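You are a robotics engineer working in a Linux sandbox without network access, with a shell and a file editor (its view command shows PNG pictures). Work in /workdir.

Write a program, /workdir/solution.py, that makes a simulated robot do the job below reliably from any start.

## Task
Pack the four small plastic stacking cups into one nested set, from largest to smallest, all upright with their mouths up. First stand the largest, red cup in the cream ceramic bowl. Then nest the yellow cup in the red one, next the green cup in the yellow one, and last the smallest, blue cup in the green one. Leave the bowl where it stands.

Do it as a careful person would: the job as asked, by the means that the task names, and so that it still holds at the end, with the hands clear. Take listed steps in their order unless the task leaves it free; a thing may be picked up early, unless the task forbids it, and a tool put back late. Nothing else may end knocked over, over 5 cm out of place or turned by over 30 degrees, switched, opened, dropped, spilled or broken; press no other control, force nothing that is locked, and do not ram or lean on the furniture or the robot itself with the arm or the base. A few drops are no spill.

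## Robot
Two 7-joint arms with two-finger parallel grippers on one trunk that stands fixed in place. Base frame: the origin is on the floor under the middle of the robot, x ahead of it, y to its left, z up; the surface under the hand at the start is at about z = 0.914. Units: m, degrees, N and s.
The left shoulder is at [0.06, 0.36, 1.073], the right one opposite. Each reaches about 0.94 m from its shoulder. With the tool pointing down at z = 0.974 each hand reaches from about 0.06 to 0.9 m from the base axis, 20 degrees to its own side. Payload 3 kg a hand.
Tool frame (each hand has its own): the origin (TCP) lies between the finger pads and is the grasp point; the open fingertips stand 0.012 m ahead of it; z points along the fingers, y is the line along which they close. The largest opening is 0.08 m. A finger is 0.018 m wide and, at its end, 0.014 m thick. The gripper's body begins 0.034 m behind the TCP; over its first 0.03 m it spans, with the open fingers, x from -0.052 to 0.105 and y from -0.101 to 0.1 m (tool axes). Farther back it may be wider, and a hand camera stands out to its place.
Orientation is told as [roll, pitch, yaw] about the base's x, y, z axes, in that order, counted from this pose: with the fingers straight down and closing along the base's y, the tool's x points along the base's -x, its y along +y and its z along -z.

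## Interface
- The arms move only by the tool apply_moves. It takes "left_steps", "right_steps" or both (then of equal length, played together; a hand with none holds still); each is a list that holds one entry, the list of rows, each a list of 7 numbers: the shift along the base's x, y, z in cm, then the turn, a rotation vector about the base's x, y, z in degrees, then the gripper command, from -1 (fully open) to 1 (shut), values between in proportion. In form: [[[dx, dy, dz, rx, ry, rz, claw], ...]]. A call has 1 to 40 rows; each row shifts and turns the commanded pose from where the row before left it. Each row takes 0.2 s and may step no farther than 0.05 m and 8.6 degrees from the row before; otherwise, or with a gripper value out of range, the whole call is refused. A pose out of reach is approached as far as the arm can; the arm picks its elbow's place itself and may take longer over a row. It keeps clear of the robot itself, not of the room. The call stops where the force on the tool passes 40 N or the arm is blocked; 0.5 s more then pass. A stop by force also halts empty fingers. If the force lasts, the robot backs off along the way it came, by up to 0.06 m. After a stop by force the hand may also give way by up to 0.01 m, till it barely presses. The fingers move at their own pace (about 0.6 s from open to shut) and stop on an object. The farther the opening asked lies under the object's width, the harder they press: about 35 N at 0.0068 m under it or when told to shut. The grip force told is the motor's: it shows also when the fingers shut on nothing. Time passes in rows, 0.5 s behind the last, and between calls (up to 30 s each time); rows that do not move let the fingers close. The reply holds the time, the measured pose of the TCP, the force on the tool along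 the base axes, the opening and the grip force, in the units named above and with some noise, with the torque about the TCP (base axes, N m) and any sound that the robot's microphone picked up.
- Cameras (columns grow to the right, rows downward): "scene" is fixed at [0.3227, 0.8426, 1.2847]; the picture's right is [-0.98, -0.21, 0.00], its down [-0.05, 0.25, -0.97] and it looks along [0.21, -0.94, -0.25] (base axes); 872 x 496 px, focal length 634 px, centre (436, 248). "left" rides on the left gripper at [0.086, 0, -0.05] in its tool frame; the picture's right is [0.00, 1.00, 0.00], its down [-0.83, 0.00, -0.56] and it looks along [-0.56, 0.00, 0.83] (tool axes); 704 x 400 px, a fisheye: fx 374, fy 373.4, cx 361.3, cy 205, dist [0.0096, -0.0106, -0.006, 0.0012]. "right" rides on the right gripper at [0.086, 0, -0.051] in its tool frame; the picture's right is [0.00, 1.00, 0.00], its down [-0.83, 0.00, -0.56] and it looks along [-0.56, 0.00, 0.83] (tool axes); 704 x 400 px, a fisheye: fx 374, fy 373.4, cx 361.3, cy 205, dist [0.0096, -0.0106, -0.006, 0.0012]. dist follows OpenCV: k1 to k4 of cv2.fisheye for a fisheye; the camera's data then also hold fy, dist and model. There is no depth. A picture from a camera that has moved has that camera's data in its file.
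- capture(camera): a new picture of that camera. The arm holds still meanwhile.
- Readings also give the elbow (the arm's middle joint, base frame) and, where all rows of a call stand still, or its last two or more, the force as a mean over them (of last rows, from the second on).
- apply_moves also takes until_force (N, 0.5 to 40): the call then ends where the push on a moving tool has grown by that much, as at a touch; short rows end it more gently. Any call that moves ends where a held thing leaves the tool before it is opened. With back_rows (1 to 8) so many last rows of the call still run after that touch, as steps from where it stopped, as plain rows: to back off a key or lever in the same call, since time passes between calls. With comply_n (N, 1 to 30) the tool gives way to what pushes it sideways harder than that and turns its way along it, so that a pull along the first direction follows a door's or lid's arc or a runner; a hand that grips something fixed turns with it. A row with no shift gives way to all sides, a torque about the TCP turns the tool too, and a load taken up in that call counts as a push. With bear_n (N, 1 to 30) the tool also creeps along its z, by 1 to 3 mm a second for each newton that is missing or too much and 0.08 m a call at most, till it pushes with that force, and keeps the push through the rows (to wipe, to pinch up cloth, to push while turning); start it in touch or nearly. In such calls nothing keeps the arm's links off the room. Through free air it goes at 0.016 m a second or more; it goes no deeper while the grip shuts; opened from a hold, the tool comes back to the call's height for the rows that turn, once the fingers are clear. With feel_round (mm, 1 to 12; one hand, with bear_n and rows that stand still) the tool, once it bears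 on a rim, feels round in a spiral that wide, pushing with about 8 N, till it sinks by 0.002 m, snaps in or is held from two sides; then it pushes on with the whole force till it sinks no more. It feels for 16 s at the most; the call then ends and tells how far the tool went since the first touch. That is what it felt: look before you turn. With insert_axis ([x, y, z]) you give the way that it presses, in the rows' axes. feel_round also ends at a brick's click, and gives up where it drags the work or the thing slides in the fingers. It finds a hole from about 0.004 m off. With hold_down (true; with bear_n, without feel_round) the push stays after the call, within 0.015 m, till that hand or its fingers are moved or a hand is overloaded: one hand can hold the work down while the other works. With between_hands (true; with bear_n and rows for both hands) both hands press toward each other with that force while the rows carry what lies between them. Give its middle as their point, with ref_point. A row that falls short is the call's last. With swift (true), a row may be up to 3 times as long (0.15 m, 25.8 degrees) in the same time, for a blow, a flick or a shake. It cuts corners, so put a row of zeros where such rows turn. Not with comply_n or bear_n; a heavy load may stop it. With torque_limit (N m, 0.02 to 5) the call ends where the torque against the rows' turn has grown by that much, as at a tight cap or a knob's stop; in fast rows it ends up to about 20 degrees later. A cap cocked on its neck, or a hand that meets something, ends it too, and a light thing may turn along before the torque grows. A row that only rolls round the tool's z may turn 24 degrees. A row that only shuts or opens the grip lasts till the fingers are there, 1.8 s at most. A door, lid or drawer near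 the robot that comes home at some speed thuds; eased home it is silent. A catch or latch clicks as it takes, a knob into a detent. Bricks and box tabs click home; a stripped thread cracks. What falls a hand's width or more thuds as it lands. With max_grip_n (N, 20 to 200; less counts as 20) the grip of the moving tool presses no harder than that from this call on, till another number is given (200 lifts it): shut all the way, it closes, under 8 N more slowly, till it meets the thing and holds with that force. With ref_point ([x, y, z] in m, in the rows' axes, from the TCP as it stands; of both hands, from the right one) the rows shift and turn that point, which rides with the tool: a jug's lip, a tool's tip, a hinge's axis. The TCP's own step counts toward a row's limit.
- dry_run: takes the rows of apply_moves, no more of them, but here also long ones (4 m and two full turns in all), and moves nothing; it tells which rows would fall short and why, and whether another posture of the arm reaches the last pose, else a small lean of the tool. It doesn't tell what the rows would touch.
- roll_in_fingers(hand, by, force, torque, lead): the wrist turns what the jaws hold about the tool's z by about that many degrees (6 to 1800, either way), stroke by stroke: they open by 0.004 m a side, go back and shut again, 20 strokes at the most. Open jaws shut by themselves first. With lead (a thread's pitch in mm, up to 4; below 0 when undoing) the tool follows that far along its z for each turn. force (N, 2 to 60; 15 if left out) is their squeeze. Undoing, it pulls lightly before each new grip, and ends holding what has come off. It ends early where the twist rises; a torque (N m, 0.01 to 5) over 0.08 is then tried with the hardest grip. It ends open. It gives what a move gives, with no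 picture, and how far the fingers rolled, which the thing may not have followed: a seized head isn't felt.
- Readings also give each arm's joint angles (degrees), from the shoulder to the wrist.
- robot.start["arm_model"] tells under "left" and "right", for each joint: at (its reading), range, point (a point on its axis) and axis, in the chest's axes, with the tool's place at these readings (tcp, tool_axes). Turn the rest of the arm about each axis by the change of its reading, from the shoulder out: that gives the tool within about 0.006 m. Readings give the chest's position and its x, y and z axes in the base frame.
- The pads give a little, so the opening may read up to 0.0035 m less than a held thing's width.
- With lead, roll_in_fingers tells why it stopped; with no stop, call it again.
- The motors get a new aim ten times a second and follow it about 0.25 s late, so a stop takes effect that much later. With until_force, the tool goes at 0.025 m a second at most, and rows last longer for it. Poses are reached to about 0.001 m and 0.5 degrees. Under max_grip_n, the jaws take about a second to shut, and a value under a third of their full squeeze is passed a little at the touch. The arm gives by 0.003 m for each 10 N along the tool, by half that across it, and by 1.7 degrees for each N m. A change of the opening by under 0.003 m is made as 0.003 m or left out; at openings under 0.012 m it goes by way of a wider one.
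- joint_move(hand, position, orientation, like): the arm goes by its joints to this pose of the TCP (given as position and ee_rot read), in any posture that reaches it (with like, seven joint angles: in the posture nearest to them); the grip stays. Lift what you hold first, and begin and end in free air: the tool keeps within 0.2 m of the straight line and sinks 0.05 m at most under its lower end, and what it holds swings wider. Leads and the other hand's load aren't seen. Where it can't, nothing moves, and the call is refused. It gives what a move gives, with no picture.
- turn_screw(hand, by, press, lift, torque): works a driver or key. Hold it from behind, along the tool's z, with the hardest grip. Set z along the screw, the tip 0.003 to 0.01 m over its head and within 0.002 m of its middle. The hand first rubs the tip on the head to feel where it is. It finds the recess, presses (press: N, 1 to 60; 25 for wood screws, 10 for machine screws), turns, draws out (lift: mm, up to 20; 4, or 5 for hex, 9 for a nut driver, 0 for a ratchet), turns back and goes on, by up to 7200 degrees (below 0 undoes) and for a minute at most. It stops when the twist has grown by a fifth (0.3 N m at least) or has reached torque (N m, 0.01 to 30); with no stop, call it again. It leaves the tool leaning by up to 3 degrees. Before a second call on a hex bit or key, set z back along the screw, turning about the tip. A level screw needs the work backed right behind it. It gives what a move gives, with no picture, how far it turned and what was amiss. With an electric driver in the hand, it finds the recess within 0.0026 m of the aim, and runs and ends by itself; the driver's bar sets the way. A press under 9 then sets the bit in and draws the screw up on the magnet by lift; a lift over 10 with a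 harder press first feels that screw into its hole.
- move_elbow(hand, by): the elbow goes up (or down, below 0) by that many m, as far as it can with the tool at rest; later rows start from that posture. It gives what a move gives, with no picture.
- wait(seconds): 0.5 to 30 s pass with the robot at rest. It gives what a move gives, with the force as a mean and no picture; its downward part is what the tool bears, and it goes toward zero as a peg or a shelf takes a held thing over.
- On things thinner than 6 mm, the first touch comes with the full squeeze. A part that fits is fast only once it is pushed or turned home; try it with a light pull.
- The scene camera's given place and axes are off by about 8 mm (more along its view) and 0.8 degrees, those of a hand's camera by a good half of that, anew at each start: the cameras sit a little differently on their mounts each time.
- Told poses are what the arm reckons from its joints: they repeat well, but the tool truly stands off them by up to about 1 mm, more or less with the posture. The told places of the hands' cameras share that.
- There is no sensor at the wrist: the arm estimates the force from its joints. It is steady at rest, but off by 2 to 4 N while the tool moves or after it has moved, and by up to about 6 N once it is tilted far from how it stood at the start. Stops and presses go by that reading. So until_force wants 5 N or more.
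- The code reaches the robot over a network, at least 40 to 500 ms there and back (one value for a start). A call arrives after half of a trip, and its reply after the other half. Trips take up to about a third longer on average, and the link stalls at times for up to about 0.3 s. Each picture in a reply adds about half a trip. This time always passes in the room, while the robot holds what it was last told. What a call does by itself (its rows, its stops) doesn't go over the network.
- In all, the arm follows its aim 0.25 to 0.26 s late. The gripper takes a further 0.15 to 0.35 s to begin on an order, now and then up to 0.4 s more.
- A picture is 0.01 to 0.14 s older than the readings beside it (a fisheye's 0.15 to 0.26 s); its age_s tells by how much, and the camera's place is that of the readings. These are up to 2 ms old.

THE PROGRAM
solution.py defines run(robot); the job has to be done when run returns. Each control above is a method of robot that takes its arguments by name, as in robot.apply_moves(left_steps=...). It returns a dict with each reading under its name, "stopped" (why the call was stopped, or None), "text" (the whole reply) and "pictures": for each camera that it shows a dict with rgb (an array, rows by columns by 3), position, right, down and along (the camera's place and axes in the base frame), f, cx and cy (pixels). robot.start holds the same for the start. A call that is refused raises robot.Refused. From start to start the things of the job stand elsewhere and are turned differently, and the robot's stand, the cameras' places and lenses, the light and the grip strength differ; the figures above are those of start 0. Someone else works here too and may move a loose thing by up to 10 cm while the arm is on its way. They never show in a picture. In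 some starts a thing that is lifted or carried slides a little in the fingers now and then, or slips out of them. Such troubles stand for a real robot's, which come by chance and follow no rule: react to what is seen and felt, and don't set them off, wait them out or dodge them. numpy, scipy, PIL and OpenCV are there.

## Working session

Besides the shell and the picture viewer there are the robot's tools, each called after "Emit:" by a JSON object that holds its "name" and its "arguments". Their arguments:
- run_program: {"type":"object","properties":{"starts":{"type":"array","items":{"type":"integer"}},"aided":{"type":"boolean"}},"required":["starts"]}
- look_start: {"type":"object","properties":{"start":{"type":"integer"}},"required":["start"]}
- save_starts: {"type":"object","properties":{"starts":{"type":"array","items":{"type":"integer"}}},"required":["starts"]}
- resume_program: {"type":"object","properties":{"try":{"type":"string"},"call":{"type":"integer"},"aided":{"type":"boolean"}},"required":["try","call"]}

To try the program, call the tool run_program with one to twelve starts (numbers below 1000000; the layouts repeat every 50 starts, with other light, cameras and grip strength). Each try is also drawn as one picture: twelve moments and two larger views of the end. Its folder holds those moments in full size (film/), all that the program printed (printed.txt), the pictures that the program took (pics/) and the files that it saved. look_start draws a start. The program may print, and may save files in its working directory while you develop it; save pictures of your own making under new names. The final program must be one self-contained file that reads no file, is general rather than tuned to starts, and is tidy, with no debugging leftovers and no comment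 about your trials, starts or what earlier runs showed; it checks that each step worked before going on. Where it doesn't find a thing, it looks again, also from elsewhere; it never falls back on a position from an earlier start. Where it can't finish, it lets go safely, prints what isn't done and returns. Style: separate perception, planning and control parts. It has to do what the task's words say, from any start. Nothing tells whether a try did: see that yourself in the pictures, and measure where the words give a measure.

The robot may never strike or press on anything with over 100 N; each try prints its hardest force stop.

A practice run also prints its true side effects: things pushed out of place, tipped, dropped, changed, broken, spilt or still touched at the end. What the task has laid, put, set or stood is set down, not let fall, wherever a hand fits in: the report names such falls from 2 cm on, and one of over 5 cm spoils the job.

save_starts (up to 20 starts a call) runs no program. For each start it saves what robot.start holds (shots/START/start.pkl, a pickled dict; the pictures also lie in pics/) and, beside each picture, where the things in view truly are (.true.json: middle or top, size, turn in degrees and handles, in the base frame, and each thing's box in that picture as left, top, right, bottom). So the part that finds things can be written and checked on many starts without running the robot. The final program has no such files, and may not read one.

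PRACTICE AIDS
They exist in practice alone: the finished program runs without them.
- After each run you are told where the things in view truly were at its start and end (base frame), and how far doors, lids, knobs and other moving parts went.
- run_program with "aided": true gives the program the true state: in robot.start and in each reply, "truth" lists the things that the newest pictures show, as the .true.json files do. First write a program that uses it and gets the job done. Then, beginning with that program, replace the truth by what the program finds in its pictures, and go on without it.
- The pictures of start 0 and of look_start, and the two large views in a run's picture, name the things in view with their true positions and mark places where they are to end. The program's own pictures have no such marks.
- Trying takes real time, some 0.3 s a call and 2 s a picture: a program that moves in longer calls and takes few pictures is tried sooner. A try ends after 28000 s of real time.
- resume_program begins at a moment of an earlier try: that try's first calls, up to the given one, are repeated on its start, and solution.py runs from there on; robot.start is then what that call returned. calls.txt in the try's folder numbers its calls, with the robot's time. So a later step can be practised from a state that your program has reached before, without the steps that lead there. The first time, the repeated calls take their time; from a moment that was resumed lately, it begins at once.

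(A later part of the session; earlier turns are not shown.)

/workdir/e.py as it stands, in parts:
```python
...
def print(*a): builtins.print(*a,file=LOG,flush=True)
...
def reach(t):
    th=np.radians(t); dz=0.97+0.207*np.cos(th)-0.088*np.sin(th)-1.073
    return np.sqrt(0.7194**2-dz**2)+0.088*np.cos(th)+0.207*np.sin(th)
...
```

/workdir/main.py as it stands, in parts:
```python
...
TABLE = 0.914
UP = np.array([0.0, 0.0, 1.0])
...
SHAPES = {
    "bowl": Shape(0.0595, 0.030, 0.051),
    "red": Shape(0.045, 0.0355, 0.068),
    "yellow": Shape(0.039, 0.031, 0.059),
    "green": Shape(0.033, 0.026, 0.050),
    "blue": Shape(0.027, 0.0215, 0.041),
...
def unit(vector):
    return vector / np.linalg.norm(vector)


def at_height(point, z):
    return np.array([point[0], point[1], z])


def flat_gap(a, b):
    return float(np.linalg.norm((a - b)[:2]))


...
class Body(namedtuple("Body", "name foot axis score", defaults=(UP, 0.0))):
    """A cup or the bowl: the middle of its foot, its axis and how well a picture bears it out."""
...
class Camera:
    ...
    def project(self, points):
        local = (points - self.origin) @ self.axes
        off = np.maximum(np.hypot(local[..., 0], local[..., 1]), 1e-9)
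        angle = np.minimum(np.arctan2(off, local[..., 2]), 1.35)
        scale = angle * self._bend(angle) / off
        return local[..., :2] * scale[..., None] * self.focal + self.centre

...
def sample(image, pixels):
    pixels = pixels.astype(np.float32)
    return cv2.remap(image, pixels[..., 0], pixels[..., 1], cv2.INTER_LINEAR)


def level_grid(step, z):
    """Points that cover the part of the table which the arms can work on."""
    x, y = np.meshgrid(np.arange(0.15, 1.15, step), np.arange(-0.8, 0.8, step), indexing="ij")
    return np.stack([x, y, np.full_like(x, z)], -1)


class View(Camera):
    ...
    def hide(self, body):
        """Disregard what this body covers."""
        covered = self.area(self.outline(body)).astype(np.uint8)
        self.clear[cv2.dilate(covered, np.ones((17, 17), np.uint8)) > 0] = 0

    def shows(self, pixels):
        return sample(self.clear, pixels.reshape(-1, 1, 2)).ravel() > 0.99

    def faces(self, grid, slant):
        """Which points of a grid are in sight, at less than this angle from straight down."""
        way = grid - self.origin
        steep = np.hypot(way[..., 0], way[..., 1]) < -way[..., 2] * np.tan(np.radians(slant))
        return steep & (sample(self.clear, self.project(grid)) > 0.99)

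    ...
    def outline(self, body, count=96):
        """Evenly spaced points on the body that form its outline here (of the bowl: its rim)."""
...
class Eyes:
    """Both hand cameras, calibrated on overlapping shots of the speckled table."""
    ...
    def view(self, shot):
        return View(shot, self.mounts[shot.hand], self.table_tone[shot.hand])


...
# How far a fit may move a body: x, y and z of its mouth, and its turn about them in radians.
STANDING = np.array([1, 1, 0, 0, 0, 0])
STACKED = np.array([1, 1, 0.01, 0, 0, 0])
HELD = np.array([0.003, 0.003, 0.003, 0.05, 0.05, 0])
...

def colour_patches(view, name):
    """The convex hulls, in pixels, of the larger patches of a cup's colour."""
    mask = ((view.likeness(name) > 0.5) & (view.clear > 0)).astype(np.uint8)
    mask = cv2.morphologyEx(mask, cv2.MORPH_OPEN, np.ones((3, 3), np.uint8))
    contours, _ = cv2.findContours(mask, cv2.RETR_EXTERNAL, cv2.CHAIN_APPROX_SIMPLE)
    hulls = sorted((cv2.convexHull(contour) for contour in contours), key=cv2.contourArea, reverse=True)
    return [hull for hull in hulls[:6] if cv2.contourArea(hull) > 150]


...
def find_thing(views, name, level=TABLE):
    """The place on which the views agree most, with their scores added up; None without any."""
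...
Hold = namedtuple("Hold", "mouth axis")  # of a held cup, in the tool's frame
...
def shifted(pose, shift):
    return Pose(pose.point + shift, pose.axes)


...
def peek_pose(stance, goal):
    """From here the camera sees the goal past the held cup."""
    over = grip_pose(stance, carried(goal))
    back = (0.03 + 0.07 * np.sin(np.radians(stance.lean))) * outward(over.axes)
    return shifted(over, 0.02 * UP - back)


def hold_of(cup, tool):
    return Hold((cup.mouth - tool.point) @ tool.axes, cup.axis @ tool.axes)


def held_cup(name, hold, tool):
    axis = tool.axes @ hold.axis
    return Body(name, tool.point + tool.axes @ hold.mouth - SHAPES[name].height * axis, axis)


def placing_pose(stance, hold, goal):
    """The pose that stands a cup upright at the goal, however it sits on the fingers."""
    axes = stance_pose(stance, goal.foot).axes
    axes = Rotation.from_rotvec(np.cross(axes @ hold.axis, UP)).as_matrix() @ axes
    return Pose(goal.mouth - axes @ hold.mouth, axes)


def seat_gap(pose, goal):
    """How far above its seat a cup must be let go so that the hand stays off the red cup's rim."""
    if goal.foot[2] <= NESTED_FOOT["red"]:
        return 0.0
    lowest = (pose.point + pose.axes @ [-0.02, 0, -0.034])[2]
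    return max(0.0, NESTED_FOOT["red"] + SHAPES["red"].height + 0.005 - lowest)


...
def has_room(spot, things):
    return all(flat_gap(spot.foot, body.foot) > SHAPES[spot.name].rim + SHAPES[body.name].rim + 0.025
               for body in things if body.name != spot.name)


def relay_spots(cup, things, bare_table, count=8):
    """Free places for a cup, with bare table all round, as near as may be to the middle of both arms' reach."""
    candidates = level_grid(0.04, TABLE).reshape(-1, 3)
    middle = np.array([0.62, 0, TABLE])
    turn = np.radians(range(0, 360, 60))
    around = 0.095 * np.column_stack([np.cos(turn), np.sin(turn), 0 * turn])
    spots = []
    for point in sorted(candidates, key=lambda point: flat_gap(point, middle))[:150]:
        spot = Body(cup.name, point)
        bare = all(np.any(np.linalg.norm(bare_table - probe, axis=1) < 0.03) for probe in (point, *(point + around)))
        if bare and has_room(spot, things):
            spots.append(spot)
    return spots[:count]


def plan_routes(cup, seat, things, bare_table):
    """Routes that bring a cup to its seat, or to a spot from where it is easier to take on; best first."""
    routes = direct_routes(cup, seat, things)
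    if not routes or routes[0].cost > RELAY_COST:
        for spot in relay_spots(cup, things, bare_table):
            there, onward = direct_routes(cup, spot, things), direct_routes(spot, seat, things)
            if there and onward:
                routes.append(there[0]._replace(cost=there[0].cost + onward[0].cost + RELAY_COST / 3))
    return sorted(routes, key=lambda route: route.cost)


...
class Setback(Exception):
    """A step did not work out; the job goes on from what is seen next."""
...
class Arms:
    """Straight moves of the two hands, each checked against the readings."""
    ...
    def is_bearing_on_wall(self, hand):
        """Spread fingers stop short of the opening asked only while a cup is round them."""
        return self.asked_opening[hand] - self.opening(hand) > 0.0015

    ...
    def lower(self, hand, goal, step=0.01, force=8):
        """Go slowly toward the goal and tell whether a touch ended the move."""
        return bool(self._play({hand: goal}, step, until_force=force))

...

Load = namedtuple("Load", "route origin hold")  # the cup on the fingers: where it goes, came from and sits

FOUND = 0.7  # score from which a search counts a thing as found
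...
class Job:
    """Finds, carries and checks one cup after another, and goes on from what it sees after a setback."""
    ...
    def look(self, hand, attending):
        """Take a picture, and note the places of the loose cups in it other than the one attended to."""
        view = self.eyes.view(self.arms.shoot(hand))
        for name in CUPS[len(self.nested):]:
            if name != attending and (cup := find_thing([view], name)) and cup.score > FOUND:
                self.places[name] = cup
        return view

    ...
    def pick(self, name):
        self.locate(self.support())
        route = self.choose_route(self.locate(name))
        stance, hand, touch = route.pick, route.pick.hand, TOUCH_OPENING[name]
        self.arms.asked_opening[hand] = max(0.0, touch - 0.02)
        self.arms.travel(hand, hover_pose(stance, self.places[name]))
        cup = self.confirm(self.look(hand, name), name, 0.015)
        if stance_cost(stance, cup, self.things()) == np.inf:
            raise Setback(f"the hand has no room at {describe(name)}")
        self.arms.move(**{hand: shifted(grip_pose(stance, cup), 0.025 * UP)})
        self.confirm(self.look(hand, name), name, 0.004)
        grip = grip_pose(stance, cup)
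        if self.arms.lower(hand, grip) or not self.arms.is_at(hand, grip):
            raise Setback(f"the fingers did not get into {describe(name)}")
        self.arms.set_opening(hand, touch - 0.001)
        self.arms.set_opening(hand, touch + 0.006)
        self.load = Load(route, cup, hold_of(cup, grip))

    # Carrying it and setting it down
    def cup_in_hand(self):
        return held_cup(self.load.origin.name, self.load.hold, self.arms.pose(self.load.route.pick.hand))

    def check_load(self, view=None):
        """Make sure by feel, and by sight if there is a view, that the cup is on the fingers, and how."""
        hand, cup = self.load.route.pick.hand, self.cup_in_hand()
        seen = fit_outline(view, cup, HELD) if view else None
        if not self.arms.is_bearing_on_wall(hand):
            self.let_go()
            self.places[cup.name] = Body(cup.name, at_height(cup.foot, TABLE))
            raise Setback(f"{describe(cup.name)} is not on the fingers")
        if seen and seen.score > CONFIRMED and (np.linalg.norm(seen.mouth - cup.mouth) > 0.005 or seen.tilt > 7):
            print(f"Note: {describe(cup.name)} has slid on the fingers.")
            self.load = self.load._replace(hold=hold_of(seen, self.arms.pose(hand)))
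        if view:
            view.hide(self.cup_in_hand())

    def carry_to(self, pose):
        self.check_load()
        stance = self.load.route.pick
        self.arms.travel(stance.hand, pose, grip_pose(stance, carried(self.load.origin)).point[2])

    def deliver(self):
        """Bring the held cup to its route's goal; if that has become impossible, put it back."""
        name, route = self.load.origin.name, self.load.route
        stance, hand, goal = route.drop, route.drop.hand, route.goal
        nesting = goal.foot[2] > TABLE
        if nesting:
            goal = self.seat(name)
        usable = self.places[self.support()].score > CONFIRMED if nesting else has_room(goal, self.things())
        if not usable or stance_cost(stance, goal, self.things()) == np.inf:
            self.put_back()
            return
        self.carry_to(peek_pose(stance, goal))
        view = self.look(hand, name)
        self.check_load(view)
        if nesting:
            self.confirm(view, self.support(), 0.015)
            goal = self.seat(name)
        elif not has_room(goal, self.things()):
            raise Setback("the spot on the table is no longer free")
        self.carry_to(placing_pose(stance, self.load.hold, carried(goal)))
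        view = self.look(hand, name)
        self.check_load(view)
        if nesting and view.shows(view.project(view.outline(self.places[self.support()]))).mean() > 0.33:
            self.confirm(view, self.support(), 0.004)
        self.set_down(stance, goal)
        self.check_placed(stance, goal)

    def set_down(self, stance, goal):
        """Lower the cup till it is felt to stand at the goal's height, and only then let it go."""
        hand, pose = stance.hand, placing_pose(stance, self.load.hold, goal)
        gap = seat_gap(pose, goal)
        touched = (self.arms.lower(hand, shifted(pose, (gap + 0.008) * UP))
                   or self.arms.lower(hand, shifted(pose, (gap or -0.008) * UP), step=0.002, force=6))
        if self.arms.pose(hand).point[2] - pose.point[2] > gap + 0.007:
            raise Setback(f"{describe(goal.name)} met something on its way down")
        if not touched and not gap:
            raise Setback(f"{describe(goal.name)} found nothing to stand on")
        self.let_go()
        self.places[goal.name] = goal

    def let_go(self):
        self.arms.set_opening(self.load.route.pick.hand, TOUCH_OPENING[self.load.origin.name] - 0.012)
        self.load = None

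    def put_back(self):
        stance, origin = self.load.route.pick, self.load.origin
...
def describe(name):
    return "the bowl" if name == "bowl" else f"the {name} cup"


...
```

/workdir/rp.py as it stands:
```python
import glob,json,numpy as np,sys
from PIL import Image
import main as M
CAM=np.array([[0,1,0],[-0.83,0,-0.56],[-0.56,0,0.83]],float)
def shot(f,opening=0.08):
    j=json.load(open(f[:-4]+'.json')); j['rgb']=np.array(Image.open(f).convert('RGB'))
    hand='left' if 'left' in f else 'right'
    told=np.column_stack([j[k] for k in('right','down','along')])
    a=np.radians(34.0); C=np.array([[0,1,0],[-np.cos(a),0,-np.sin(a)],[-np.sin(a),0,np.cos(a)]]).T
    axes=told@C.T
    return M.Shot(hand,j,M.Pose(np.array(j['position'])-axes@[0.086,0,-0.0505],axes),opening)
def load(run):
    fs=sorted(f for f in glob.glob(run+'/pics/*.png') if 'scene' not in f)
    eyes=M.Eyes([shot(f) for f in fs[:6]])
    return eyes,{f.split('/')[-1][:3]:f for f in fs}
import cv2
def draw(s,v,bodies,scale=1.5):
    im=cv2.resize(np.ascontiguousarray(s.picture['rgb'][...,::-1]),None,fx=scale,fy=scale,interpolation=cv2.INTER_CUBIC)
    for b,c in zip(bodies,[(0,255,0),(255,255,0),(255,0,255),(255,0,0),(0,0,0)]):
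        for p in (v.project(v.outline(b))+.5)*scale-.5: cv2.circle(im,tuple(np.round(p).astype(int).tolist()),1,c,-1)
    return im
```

```bash
cd /workdir && python3 - <<'E'
import re
s=open('main.py').read()
old=s[s.index("def relay_spots"):s.index("def plan_routes")]
new='''def relay_spots(cup, things, bare_table, count=8):
    """Free places for a cup, with table seen all round, as near as may be to the middle of both arms' reach."""
    middle = np.array([0.64, 0, TABLE])
    spots = []
    for point in sorted(level_grid(0.04, TABLE).reshape(-1, 3), key=lambda point: flat_gap(point, middle))[:150]:
        x, y, _ = (bare_table - point).T
        distances = np.hypot(x, y)
        ring = (distances > 0.085) & (distances < 0.17)
        sectors = set(np.floor(np.degrees(np.arctan2(y, x))[ring] / 30))
        if len(sectors) == 12 and np.sum(distances < 0.045) >= 4 and has_room(Body(cup.name, point), things):
            spots.append(Body(cup.name, point))
    return spots[:count]


'''
open('main.py','w').write(s.replace(old,new))
E
cat > t13.py <<'E'
from rp import *
from main import *
import pickle,os
T=[]
runs=sorted(glob.glob('runs/010_*')+glob.glob('runs/011_*'))
C=pickle.load(open('eyes2.pkl','rb')) if os.path.exists('eyes2.pkl') else {}
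for r in runs:
    fs=sorted(f for f in glob.glob(r+'/pics/*.png') if 'scene' not in f)
    shots=[shot(f) for f in fs[:6]]
    if r not in C:
        E=Eyes(shots); vs=[E.view(s) for s in shots]; C[r]=(E,[find_thing(vs,n) for n in SHAPES])
    E,th=C[r]; g=level_grid(0.003,TABLE)
    acc=np.zeros(g.shape); n=np.zeros(g.shape[:2])
    for s in shots:
        v=E.view(s); m=v.faces(g,60); acc+=sample(s.picture['rgb'],v.project(g))*m[...,None]; n+=m
    im=(acc/np.maximum(n,1)[...,None]).astype(np.uint8)[...,::-1].copy()
    pt=lambda p:(int((p[1]+.8)/.003),int((p[0]-.15)/.003))
    for p in E.bare_table: cv2.circle(im,pt(p),1,(255,255,0),-1)
    for s in relay_spots(th[3],th,E.bare_table): cv2.circle(im,pt(s.foot),11,(0,0,255),1)
    cv2.putText(im,r[5:],(5,18),0,.5,(0,255,255),2)
    T.append(im)
pickle.dump(C,open('eyes2.pkl','wb'))
cv2.imwrite('v/a.png',np.vstack([np.hstack(T[i:i+3]) for i in range(0,15,3)]))
E
python3 t13.py
```

```text
(no output)
```

View /workdir/v/a.png

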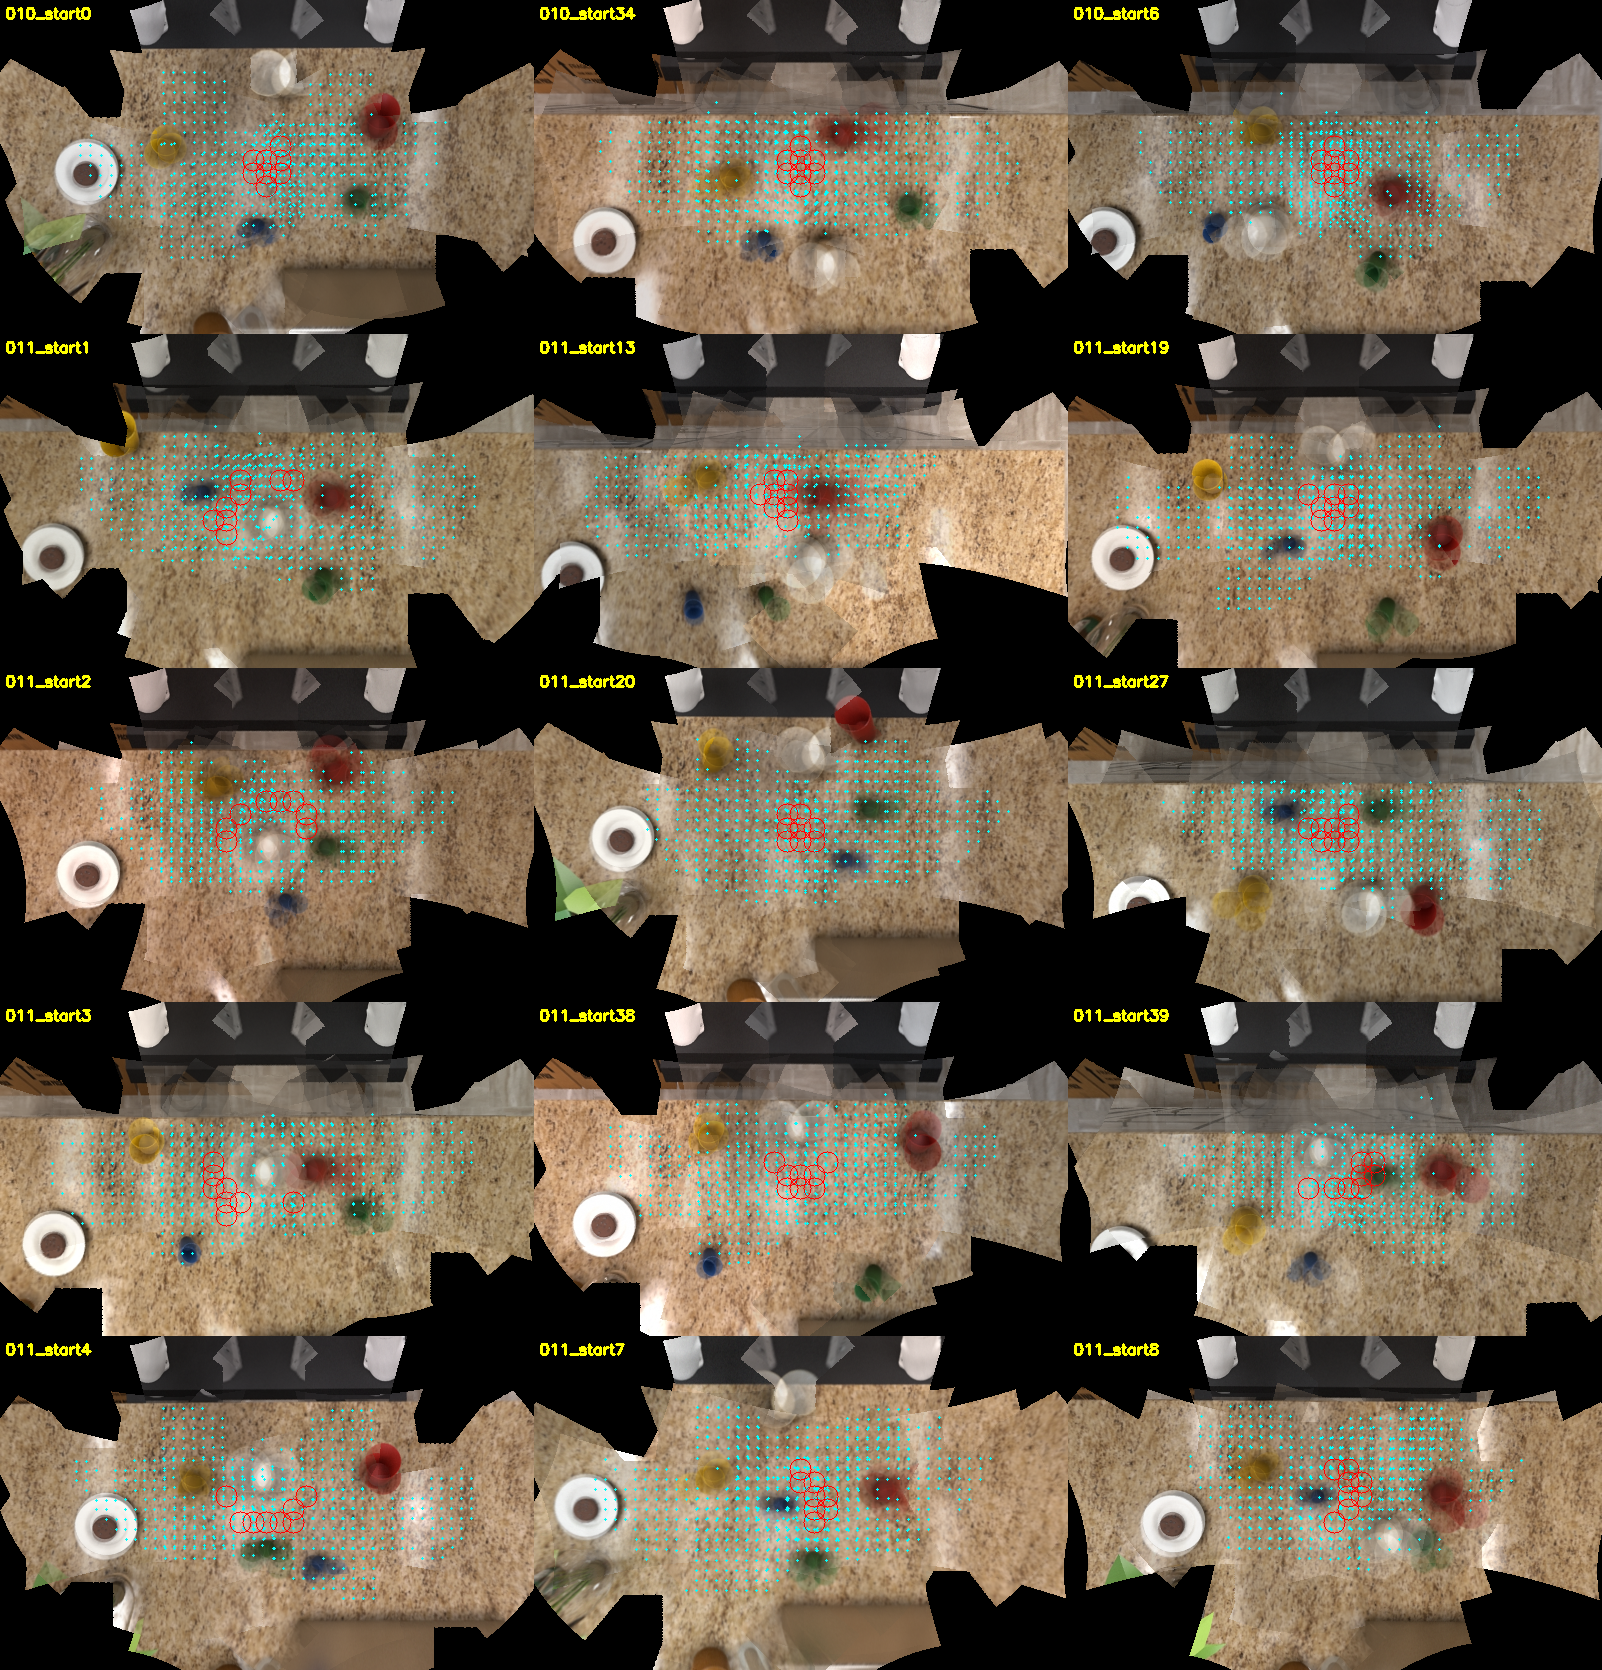

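```bash
cd /workdir && cp main.py main_v1.py && python3 - <<'E'
s=open('main.py').read()
def rep(a,b):
    global s
    assert s.count(a)==1,(s.count(a),a)
    s=s.replace(a,b)
rep('''STANDING = np.array([1, 1, 0, 0, 0, 0])
''','''FIXED = np.zeros(6)
STANDING = np.array([1, 1, 0, 0, 0, 0])
''')
rep('''Load = namedtuple("Load", "route origin hold")  # the cup on the fingers: where it goes, came from and sits
''','''# The cup on the fingers: where it goes, where it came from, how it sits and how the camera saw it sit.
Load = namedtuple("Load", "route origin hold seen_hold")
''')
rep('''        self.load = Load(route, cup, hold_of(cup, grip))
''','''        seen = fit_outline(self.look(hand, name), cup, HELD)
        self.load = Load(route, cup, hold_of(cup, grip), hold_of(seen, self.arms.pose(hand)))
''')
old=s[s.index("    def check_load(self"):s.index("    def carry_to(self")]
rep(old,'''    def feel_load(self):
        cup = self.cup_in_hand()
        if not self.arms.is_bearing_on_wall(self.load.route.pick.hand):
            self.let_go()
            self.places[cup.name] = Body(cup.name, at_height(cup.foot, TABLE))
            raise Setback(f"{describe(cup.name)} is not on the fingers")

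    def look_past_load(self):
        """Take a picture with the held cup masked out, and allow for it if the cup has slid on the fingers."""
        self.feel_load()
        hand, name, before = self.load.route.pick.hand, self.load.origin.name, self.load.seen_hold
        view, tool = self.look(hand, name), self.arms.pose(hand)
        if slid := find_slide(view, held_cup(name, before, tool)):
            print(f"Note: {describe(name)} has slid on the fingers.")
            now = hold_of(slid, tool)
            mouth, axis = np.array(self.load.hold) + now - before
            self.load = self.load._replace(hold=Hold(mouth, unit(axis)), seen_hold=now)
        view.hide(held_cup(name, self.load.seen_hold, tool))
        return view

''')
rep('''    def carry_to(self, pose):
        self.check_load()
''','''    def carry_to(self, pose):
        self.feel_load()
''')
rep('''        self.carry_to(peek_pose(stance, goal))
        view = self.look(hand, name)
        self.check_load(view)
''','''        self.carry_to(peek_pose(stance, goal))
        view = self.look_past_load()
''')
rep('''        view = self.look(hand, name)
        self.check_load(view)
''','''        view = self.look_past_load()
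''')
rep('''        stance, hand, goal = route.drop, route.drop.hand, route.goal
''','''        stance, goal = route.drop, route.goal
''')
rep('''def colour_patches(view, name):''','''def find_slide(view, cup):
    """A held cup as it sits now, if its outline has left its place and clearly lies elsewhere; else None."""
    if fit_outline(view, cup, FIXED).score > 0.45:
        return None
    seen = fit_outline(view, cup, HELD)
    return seen if seen.score > 0.8 and np.linalg.norm(seen.foot - cup.foot) > 0.003 else None


def colour_patches(view, name):''')
old=s[s.index("    def set_down(self"):s.index("    def let_go(self")]
rep(old,'''    def set_down(self, stance, goal):
        """Lower the cup till it is felt to stand at the goal's height, and only then let it go."""
        hand, pose = stance.hand, placing_pose(stance, self.load.hold, goal)
        gap = seat_gap(pose, goal)
        lowest = shifted(pose, (gap or -0.008) * UP)
        touched = (self.arms.lower(hand, shifted(pose, (gap + 0.008) * UP))
                   or self.arms.lower(hand, lowest, step=0.002, force=6))
        short = self.arms.pose(hand).point[2] - pose.point[2] - gap
        if short > 0.03:
            raise Setback(f"{describe(goal.name)} met something on its way down")
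        if short > 0.007 and goal.foot[2] > TABLE:  # it rubs on the wall round it, and is eased in
            touched = self.arms.lower(hand, lowest, step=0.002, force=12)
        if not touched and not gap:
            raise Setback(f"{describe(goal.name)} found nothing to stand on")
        self.let_go()
        self.places[goal.name] = goal

''')
open('main.py','w').write(s)
E
cat > devtail.py <<'E'


# ===== development logging =====
import pickle as _pk
_LOG = open("log.txt", "w")
_REC = []
np.set_printoptions(precision=4, suppress=True, linewidth=200)
def _log(*a):
    print(*a, file=_LOG, flush=True)
_play0 = Arms._play
def _play(self, goals, step, **options):
    r = _play0(self, goals, step, **options)
    for h, g in goals.items():
        R = self.readings
        _log("  move", R["time_s"], h, "to", g.point, "err", ((self.pose(h).point - g.point) * 1e3).round(1), "F", R[h + "_ft_force"], "w", R[h + "_grip_width"], options or "", (r or "")[:60])
    return r
Arms._play = _play
_shoot0 = Arms.shoot
def _shoot(self, hand, pictures=None):
    s = _shoot0(self, hand, pictures)
    _REC.append(dict(hand=hand, tool=tuple(s.tool), opening=s.opening))
    _log("  shot", len(_REC) - 1)
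    return s
Arms.shoot = _shoot
_confirm0 = Job.confirm
def _confirm(self, view, name, tolerance):
    e = self.places[name]; s = fit_outline(view, e)
    _log("CONFIRM", name, tolerance, "d", ((s.foot - e.foot) * 1e3).round(1)[:2], "score %.2f" % s.score, "shown %.2f" % view.shows(view.project(view.outline(e))).mean(), s.foot)
    return _confirm0(self, view, name, tolerance)
Job.confirm = _confirm
_slide0 = find_slide
def find_slide(view, cup):
    a = fit_outline(view, cup, FIXED); b = fit_outline(view, cup, HELD)
    _REC[-1]["held"] = tuple(cup)
    _log("SLIDE", cup.name, "fixed %.2f free %.2f" % (a.score, b.score), "dfoot %.1f dmouth %.1f" % (1e3 * np.linalg.norm(b.foot - cup.foot), 1e3 * np.linalg.norm(b.mouth - cup.mouth)))
    return _slide0(view, cup)
_fit0 = fit_outline
def fit_outline(view, body, freedom=STANDING):
    b = _fit0(view, body, freedom)
    if freedom is STACKED:
        _log("PLACED", b.name, "d", ((b.foot - body.foot) * 1e3).round(1), "score %.2f" % b.score)
    return b
_pick0 = Job.pick
def _pick(self, name):
    _pick0(self, name)
    L = self.load
    _log("PICKED", name, L.route.pick, L.route.drop, "cost %.1f" % L.route.cost, "goal", L.route.goal.foot, "seen-nominal", ((L.seen_hold.mouth - L.hold.mouth) * 1e3).round(1), (np.degrees(L.seen_hold.axis - L.hold.axis)).round(1))
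Job.pick = _pick
_down0 = Job.let_go
def _let_go(self):
    _log("LETGO", self.load.origin.name, "foot", self.cup_in_hand().foot, "dz %.1f" % (1e3 * (self.cup_in_hand().foot[2] - self.load.route.goal.foot[2])))
    _down0(self)
Job.let_go = _let_go
_run0 = run
def run(robot):
    try:
        _run0(robot)
    finally:
        _pk.dump(_REC, open("rec.pkl", "wb"))
E
cat > mk.sh <<'E'
#!/bin/sh
cat /workdir/main.py /workdir/devtail.py > /workdir/solution.py
E
chmod +x mk.sh; ./mk.sh; python3 -c "import solution"; rm -f log.txt
```

```text
(no output)
```

Emit:
{"name": "run_program", "arguments": {"starts": [27,38,5,9,10,11,12,14,15,16,17,18]}}

```text
start 27: the program ran to its end; ended at 176 s after 120 calls; force stops 0; side effects: none; picture: runs/014_start27/film.png
truly, at the start (base frame, m): stacking cup middle [0.834, 0.268, 0.948], turned -172.0 degrees; side bowl middle [0.84, 0.103, 0.94], turned 61.0 degrees; stacking cup middle [0.804, -0.251, 0.943], turned 100.0 degrees; stacking cup middle [0.576, 0.132, 0.939], turned 40.0 degrees; stacking cup middle [0.578, -0.151, 0.934], turned -95.0 degrees
truly, at the end (base frame, m): stacking cup middle [0.84, 0.103, 0.961], turned 176.0 degrees; side bowl middle [0.84, 0.103, 0.94], turned 61.0 degrees; stacking cup middle [0.84, 0.103, 0.961], turned 137.0 degrees; stacking cup middle [0.84, 0.102, 0.96], turned 46.0 degrees; stacking cup middle [0.839, 0.101, 0.96], turned -70.0 degrees
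Setback: the yellow cup is not where it was.
All four cups are nested in the bowl.

start 38: the program ran to its end; ended at 164 s after 97 calls; force stops 0; side effects: none; picture: runs/014_start38/film.png
truly, at the start (base frame, m): stacking cup middle [0.568, 0.35, 0.948], turned -157.0 degrees; side bowl middle [0.528, -0.01, 0.94], turned -172.0 degrees; stacking cup middle [0.562, -0.277, 0.943], turned 35.0 degrees; stacking cup middle [0.961, 0.218, 0.939], turned -144.0 degrees; stacking cup middle [0.908, -0.274, 0.934], turned -173.0 degrees
truly, at the end (base frame, m): stacking cup middle [0.528, -0.01, 0.961], turned 168.0 degrees; side bowl middle [0.528, -0.01, 0.94], turned -172.0 degrees; stacking cup middle [0.528, -0.01, 0.961], turned 63.0 degrees; stacking cup middle [0.527, -0.01, 0.96], turned -173.0 degrees; stacking cup middle [0.526, -0.01, 0.96], turned -142.0 degrees; paper plate middle [0.81, -0.575, 0.924], turned 90.0 degrees; chocolate cookie middle [0.818, -0.582, 0.924], turned 90.0 degrees
truly, parts that move: serving drawer slides from 0 (shut) to 430 (open) mm: 0 at the start, 0 to 0 on the way, 0 at the end; wrap top drawer slides from 0 (shut) to 430 (open) mm: 0 at the start, 0 to 0 on the way, 0 at the end; wrap second drawer slides from 0 (shut) to 430 (open) mm: 0 at the start, 0 to 0 on the way, 0 at the end; label roll cover turns from 0 (shut) to 100 (open) degrees: -0 at the start, -0 to -0 on the way, -0 at the end
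Setback: the red cup is not where it was.
Note: the blue cup has slid on the fingers.
All four cups are nested in the bowl.

start 5: the program ran to its end; ended at 122 s after 94 calls; force stops 0; side effects: none; picture: runs/014_start5/film.png
truly, at the start (base frame, m): stacking cup middle [0.594, -0.118, 0.948], turned -174.0 degrees; side bowl middle [0.772, -0.085, 0.94], turned -68.0 degrees; stacking cup middle [0.646, -0.531, 0.943], turned -157.0 degrees; stacking cup middle [0.761, 0.148, 0.939], turned -18.0 degrees; stacking cup middle [0.904, -0.238, 0.934], turned 54.0 degrees
truly, at the end (base frame, m): stacking cup middle [0.77, -0.086, 0.961], turned -179.0 degrees; side bowl middle [0.771, -0.086, 0.94], turned -67.0 degrees; stacking cup middle [0.77, -0.087, 0.961], turned -119.0 degrees; stacking cup middle [0.77, -0.087, 0.96], turned -34.0 degrees; stacking cup middle [0.769, -0.088, 0.96], turned 72.0 degrees
Note: the blue cup has slid on the fingers.
Setback: the green cup is not where it was.
All four cups are nested in the bowl.

start 9: the program ran to its end; ended at 165 s after 99 calls; force stops 0; side effects: none; picture: runs/014_start9/film.png
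truly, at the start (base frame, m): stacking cup middle [0.575, 0.075, 0.948], turned 18.0 degrees; side bowl middle [0.423, 0.051, 0.94], turned 78.0 degrees; stacking cup middle [0.663, -0.293, 0.943], turned -178.0 degrees; stacking cup middle [0.691, 0.267, 0.939], turned -10.0 degrees; stacking cup middle [0.768, -0.124, 0.934], turned -157.0 degrees; wrap top drawer middle [0.559, -0.19, 0.77], slid to 0.0 (shut 0.0, open 0.43)
truly, at the end (base frame, m): stacking cup middle [0.423, 0.051, 0.961], turned 6.0 degrees; side bowl middle [0.423, 0.051, 0.94], turned 78.0 degrees; stacking cup middle [0.423, 0.051, 0.961], turned -133.0 degrees; stacking cup middle [0.423, 0.05, 0.96], turned -43.0 degrees; stacking cup middle [0.423, 0.05, 0.96], turned -125.0 degrees; paper plate middle [0.71, -0.575, 0.924], turned 90.0 degrees; chocolate cookie middle [0.718, -0.582, 0.924], turned 90.0 degrees
truly, parts that move: wrap top drawer slides from 0 (shut) to 430 (open) mm: 0 at the start, 0 to 0 on the way, 0 at the end; serving drawer slides from 0 (shut) to 430 (open) mm: 0 at the start, 0 to 0 on the way, 0 at the end; wrap second drawer slides from 0 (shut) to 430 (open) mm: 0 at the start, 0 to 0 on the way, 0 at the end
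Setback: the yellow cup is not where it was.
All four cups are nested in the bowl.

start 10: the program ran to its end; ended at 155 s after 88 calls; force stops 0; side effects: none; picture: runs/014_start10/film.png
truly, at the start (base frame, m): stacking cup middle [0.704, 0.036, 0.948], turned 167.0 degrees; side bowl middle [0.643, -0.114, 0.94], turned 131.0 degrees; stacking cup middle [0.57, -0.28, 0.943], turned 104.0 degrees; stacking cup middle [0.51, 0.019, 0.939], turned -88.0 degrees; stacking cup middle [0.833, -0.182, 0.934], turned -54.0 degrees
truly, at the end (base frame, m): stacking cup middle [0.643, -0.114, 0.961], turned 159.0 degrees; side bowl middle [0.643, -0.114, 0.94], turned 131.0 degrees; stacking cup middle [0.644, -0.113, 0.961], turned 119.0 degrees; stacking cup middle [0.643, -0.113, 0.96], turned -105.0 degrees; stacking cup middle [0.643, -0.112, 0.96], turned -44.0 degrees; paper plate middle [0.81, -0.625, 0.924], turned 90.0 degrees
All four cups are nested in the bowl.

start 11: the program ran to its end; ended at 154 s after 91 calls; force stops 0; side effects: none; picture: runs/014_start11/film.png
truly, at the start (base frame, m): stacking cup middle [0.557, 0.339, 0.948], turned 168.0 degrees; side bowl middle [0.406, 0.038, 0.94], turned 65.0 degrees; stacking cup middle [0.44, -0.391, 0.943], turned -67.0 degrees; stacking cup middle [0.736, 0.091, 0.939], turned 5.0 degrees; stacking cup middle [0.57, -0.145, 0.934], turned -169.0 degrees; pothos cutting middle [0.796, -0.536, 1.029], turned 90.0 degrees
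truly, at the end (base frame, m): stacking cup middle [0.406, 0.038, 0.961], turned 128.0 degrees; side bowl middle [0.406, 0.038, 0.94], turned 65.0 degrees; stacking cup middle [0.407, 0.038, 0.961], turned -15.0 degrees; stacking cup middle [0.408, 0.038, 0.96], turned -16.0 degrees; stacking cup middle [0.409, 0.038, 0.96], turned -144.0 degrees; paper plate middle [0.61, -0.575, 0.924], turned 90.0 degrees; chocolate cookie middle [0.618, -0.582, 0.924], turned 90.0 degrees; pothos cutting middle [0.796, -0.536, 1.029], turned 90.0 degrees; glass plant bowl middle [0.795, -0.55, 0.976], turned 90.0 degrees; apricot jam jar lid middle [0.82, -0.678, 0.997], turned 55.0 degrees
All four cups are nested in the bowl.

start 12: the program ran to its end; ended at 142 s after 100 calls; force stops 0; side effects: none; picture: runs/014_start12/film.png
truly, at the start (base frame, m): stacking cup middle [0.444, 0.186, 0.948], turned 1.0 degrees; side bowl middle [0.444, 0.055, 0.94], turned -102.0 degrees; stacking cup middle [0.661, -0.215, 0.943], turned 147.0 degrees; stacking cup middle [0.646, 0.206, 0.939], turned 35.0 degrees; stacking cup middle [0.856, -0.053, 0.934], turned -157.0 degrees
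truly, at the end (base frame, m): stacking cup middle [0.444, 0.055, 0.961], turned -19.0 degrees; side bowl middle [0.444, 0.055, 0.94], turned -102.0 degrees; stacking cup middle [0.444, 0.054, 0.961], turned -177.0 degrees; stacking cup middle [0.445, 0.054, 0.96], turned 12.0 degrees; stacking cup middle [0.446, 0.055, 0.96], turned -131.0 degrees; paper plate middle [0.66, -0.525, 0.924], turned 90.0 degrees; chocolate cookie middle [0.668, -0.532, 0.924], turned 90.0 degrees; pothos cutting middle [0.846, -0.486, 1.029], turned 90.0 degrees; glass plant bowl middle [0.845, -0.5, 0.976], turned 90.0 degrees
Setback: the red cup is not where it was.
Setback: the red cup is not where it was.
All four cups are nested in the bowl.

start 14: the program ran to its end; ended at 145 s after 90 calls; force stops 0; side effects: none; picture: runs/014_start14/film.png
truly, at the start (base frame, m): stacking cup middle [0.488, 0.382, 0.948], turned -33.0 degrees; side bowl middle [0.38, 0.097, 0.94], turned -48.0 degrees; stacking cup middle [0.441, -0.303, 0.943], turned -159.0 degrees; stacking cup middle [0.795, 0.182, 0.939], turned 111.0 degrees; stacking cup middle [0.73, -0.007, 0.934], turned 129.0 degrees; pothos cutting middle [0.846, -0.486, 1.029], turned 90.0 degrees
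truly, at the end (base frame, m): stacking cup middle [0.38, 0.097, 0.961], turned -76.0 degrees; side bowl middle [0.38, 0.097, 0.94], turned -48.0 degrees; stacking cup middle [0.379, 0.097, 0.961], turned -113.0 degrees; stacking cup middle [0.379, 0.096, 0.96], turned 85.0 degrees; stacking cup middle [0.379, 0.096, 0.96], turned 118.0 degrees; paper plate middle [0.66, -0.525, 0.924], turned 90.0 degrees; chocolate cookie middle [0.668, -0.532, 0.924], turned 90.0 degrees; pothos cutting middle [0.846, -0.486, 1.029], turned 90.0 degrees; glass plant bowl middle [0.845, -0.5, 0.976], turned 90.0 degrees
All four cups are nested in the bowl.

start 15: the program ran to its end; ended at 137 s after 91 calls; force stops 0; side effects: none; picture: runs/014_start15/film.png
truly, at the start (base frame, m): stacking cup middle [0.514, 0.246, 0.948], turned 102.0 degrees; side bowl middle [0.668, -0.011, 0.94], turned -58.0 degrees; stacking cup middle [0.502, -0.372, 0.943], turned -6.0 degrees; stacking cup middle [0.696, 0.189, 0.939], turned 13.0 degrees; stacking cup middle [0.763, -0.336, 0.934], turned 30.0 degrees
truly, at the end (base frame, m): stacking cup middle [0.668, -0.012, 0.961], turned 84.0 degrees; side bowl middle [0.668, -0.012, 0.94], turned -58.0 degrees; stacking cup middle [0.668, -0.012, 0.961], turned 26.0 degrees; stacking cup middle [0.669, -0.011, 0.96], turned -6.0 degrees; stacking cup middle [0.67, -0.011, 0.96], turned 47.0 degrees
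truly, parts that move: serving drawer slides from 0 (shut) to 430 (open) mm: 0 at the start, 0 to 0 on the way, 0 at the end; wrap top drawer slides from 0 (shut) to 430 (open) mm: 0 at the start, 0 to 0 on the way, 0 at the end; wrap second drawer slides from 0 (shut) to 430 (open) mm: 0 at the start, 0 to 0 on the way, 0 at the end
All four cups are nested in the bowl.

start 16: the program ran to its end; ended at 151 s after 91 calls; force stops 0; side effects: none; picture: runs/014_start16/film.png
truly, at the start (base frame, m): stacking cup middle [0.418, 0.373, 0.948], turned 13.0 degrees; side bowl middle [0.418, 0.111, 0.94], turned 56.0 degrees; stacking cup middle [0.667, -0.199, 0.943], turned 150.0 degrees; stacking cup middle [0.607, 0.269, 0.939], turned -35.0 degrees; stacking cup middle [0.786, -0.122, 0.934], turned -81.0 degrees
truly, at the end (base frame, m): stacking cup middle [0.418, 0.111, 0.961], turned -24.0 degrees; side bowl middle [0.418, 0.111, 0.94], turned 56.0 degrees; stacking cup middle [0.418, 0.112, 0.961], turned -172.0 degrees; stacking cup middle [0.418, 0.112, 0.96], turned -60.0 degrees; stacking cup middle [0.419, 0.112, 0.96], turned -46.0 degrees; paper plate middle [0.71, -0.475, 0.924], turned 90.0 degrees; chocolate cookie middle [0.718, -0.482, 0.924], turned 90.0 degrees
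All four cups are nested in the bowl.

start 17: the program ran to its end; ended at 133 s after 90 calls; force stops 0; side effects: none; picture: runs/014_start17/film.png
truly, at the start (base frame, m): stacking cup middle [0.543, 0.039, 0.948], turned -70.0 degrees; side bowl middle [0.799, -0.017, 0.94], turned -150.0 degrees; stacking cup middle [0.544, -0.335, 0.943], turned -179.0 degrees; stacking cup middle [0.872, 0.162, 0.939], turned 79.0 degrees; stacking cup middle [0.891, -0.428, 0.934], turned 71.0 degrees
truly, at the end (base frame, m): stacking cup middle [0.8, -0.016, 0.961], turned -85.0 degrees; side bowl middle [0.8, -0.016, 0.94], turned -151.0 degrees; stacking cup middle [0.801, -0.016, 0.961], turned -156.0 degrees; stacking cup middle [0.802, -0.017, 0.96], turned 66.0 degrees; stacking cup middle [0.803, -0.017, 0.96], turned 101.0 degrees
truly, parts that move: serving drawer slides from 0 (shut) to 430 (open) mm: 0 at the start, 0 to 0 on the way, 0 at the end; wrap top drawer slides from 0 (shut) to 430 (open) mm: 0 at the start, 0 to 0 on the way, 0 at the end; wrap second drawer slides from 0 (shut) to 430 (open) mm: 0 at the start, 0 to 0 on the way, 0 at the end
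All four cups are nested in the bowl.

start 18: the program ran to its end; ended at 153 s after 91 calls; force stops 0; side effects: none; picture: runs/014_start18/film.png
truly, at the start (base frame, m): stacking cup middle [0.74, 0.361, 0.948], turned 178.0 degrees; side bowl middle [0.558, -0.008, 0.94], turned 179.0 degrees; stacking cup middle [0.699, -0.189, 0.943], turned 131.0 degrees; stacking cup middle [0.88, 0.16, 0.939], turned -140.0 degrees; stacking cup middle [0.803, -0.119, 0.934], turned -52.0 degrees
truly, at the end (base frame, m): stacking cup middle [0.559, -0.008, 0.961], turned 144.0 degrees; side bowl middle [0.558, -0.008, 0.94], turned 179.0 degrees; stacking cup middle [0.559, -0.008, 0.961], turned 149.0 degrees; stacking cup middle [0.56, -0.009, 0.96], turned -164.0 degrees; stacking cup middle [0.561, -0.009, 0.96], turned -34.0 degrees
All four cups are nested in the bowl.
```

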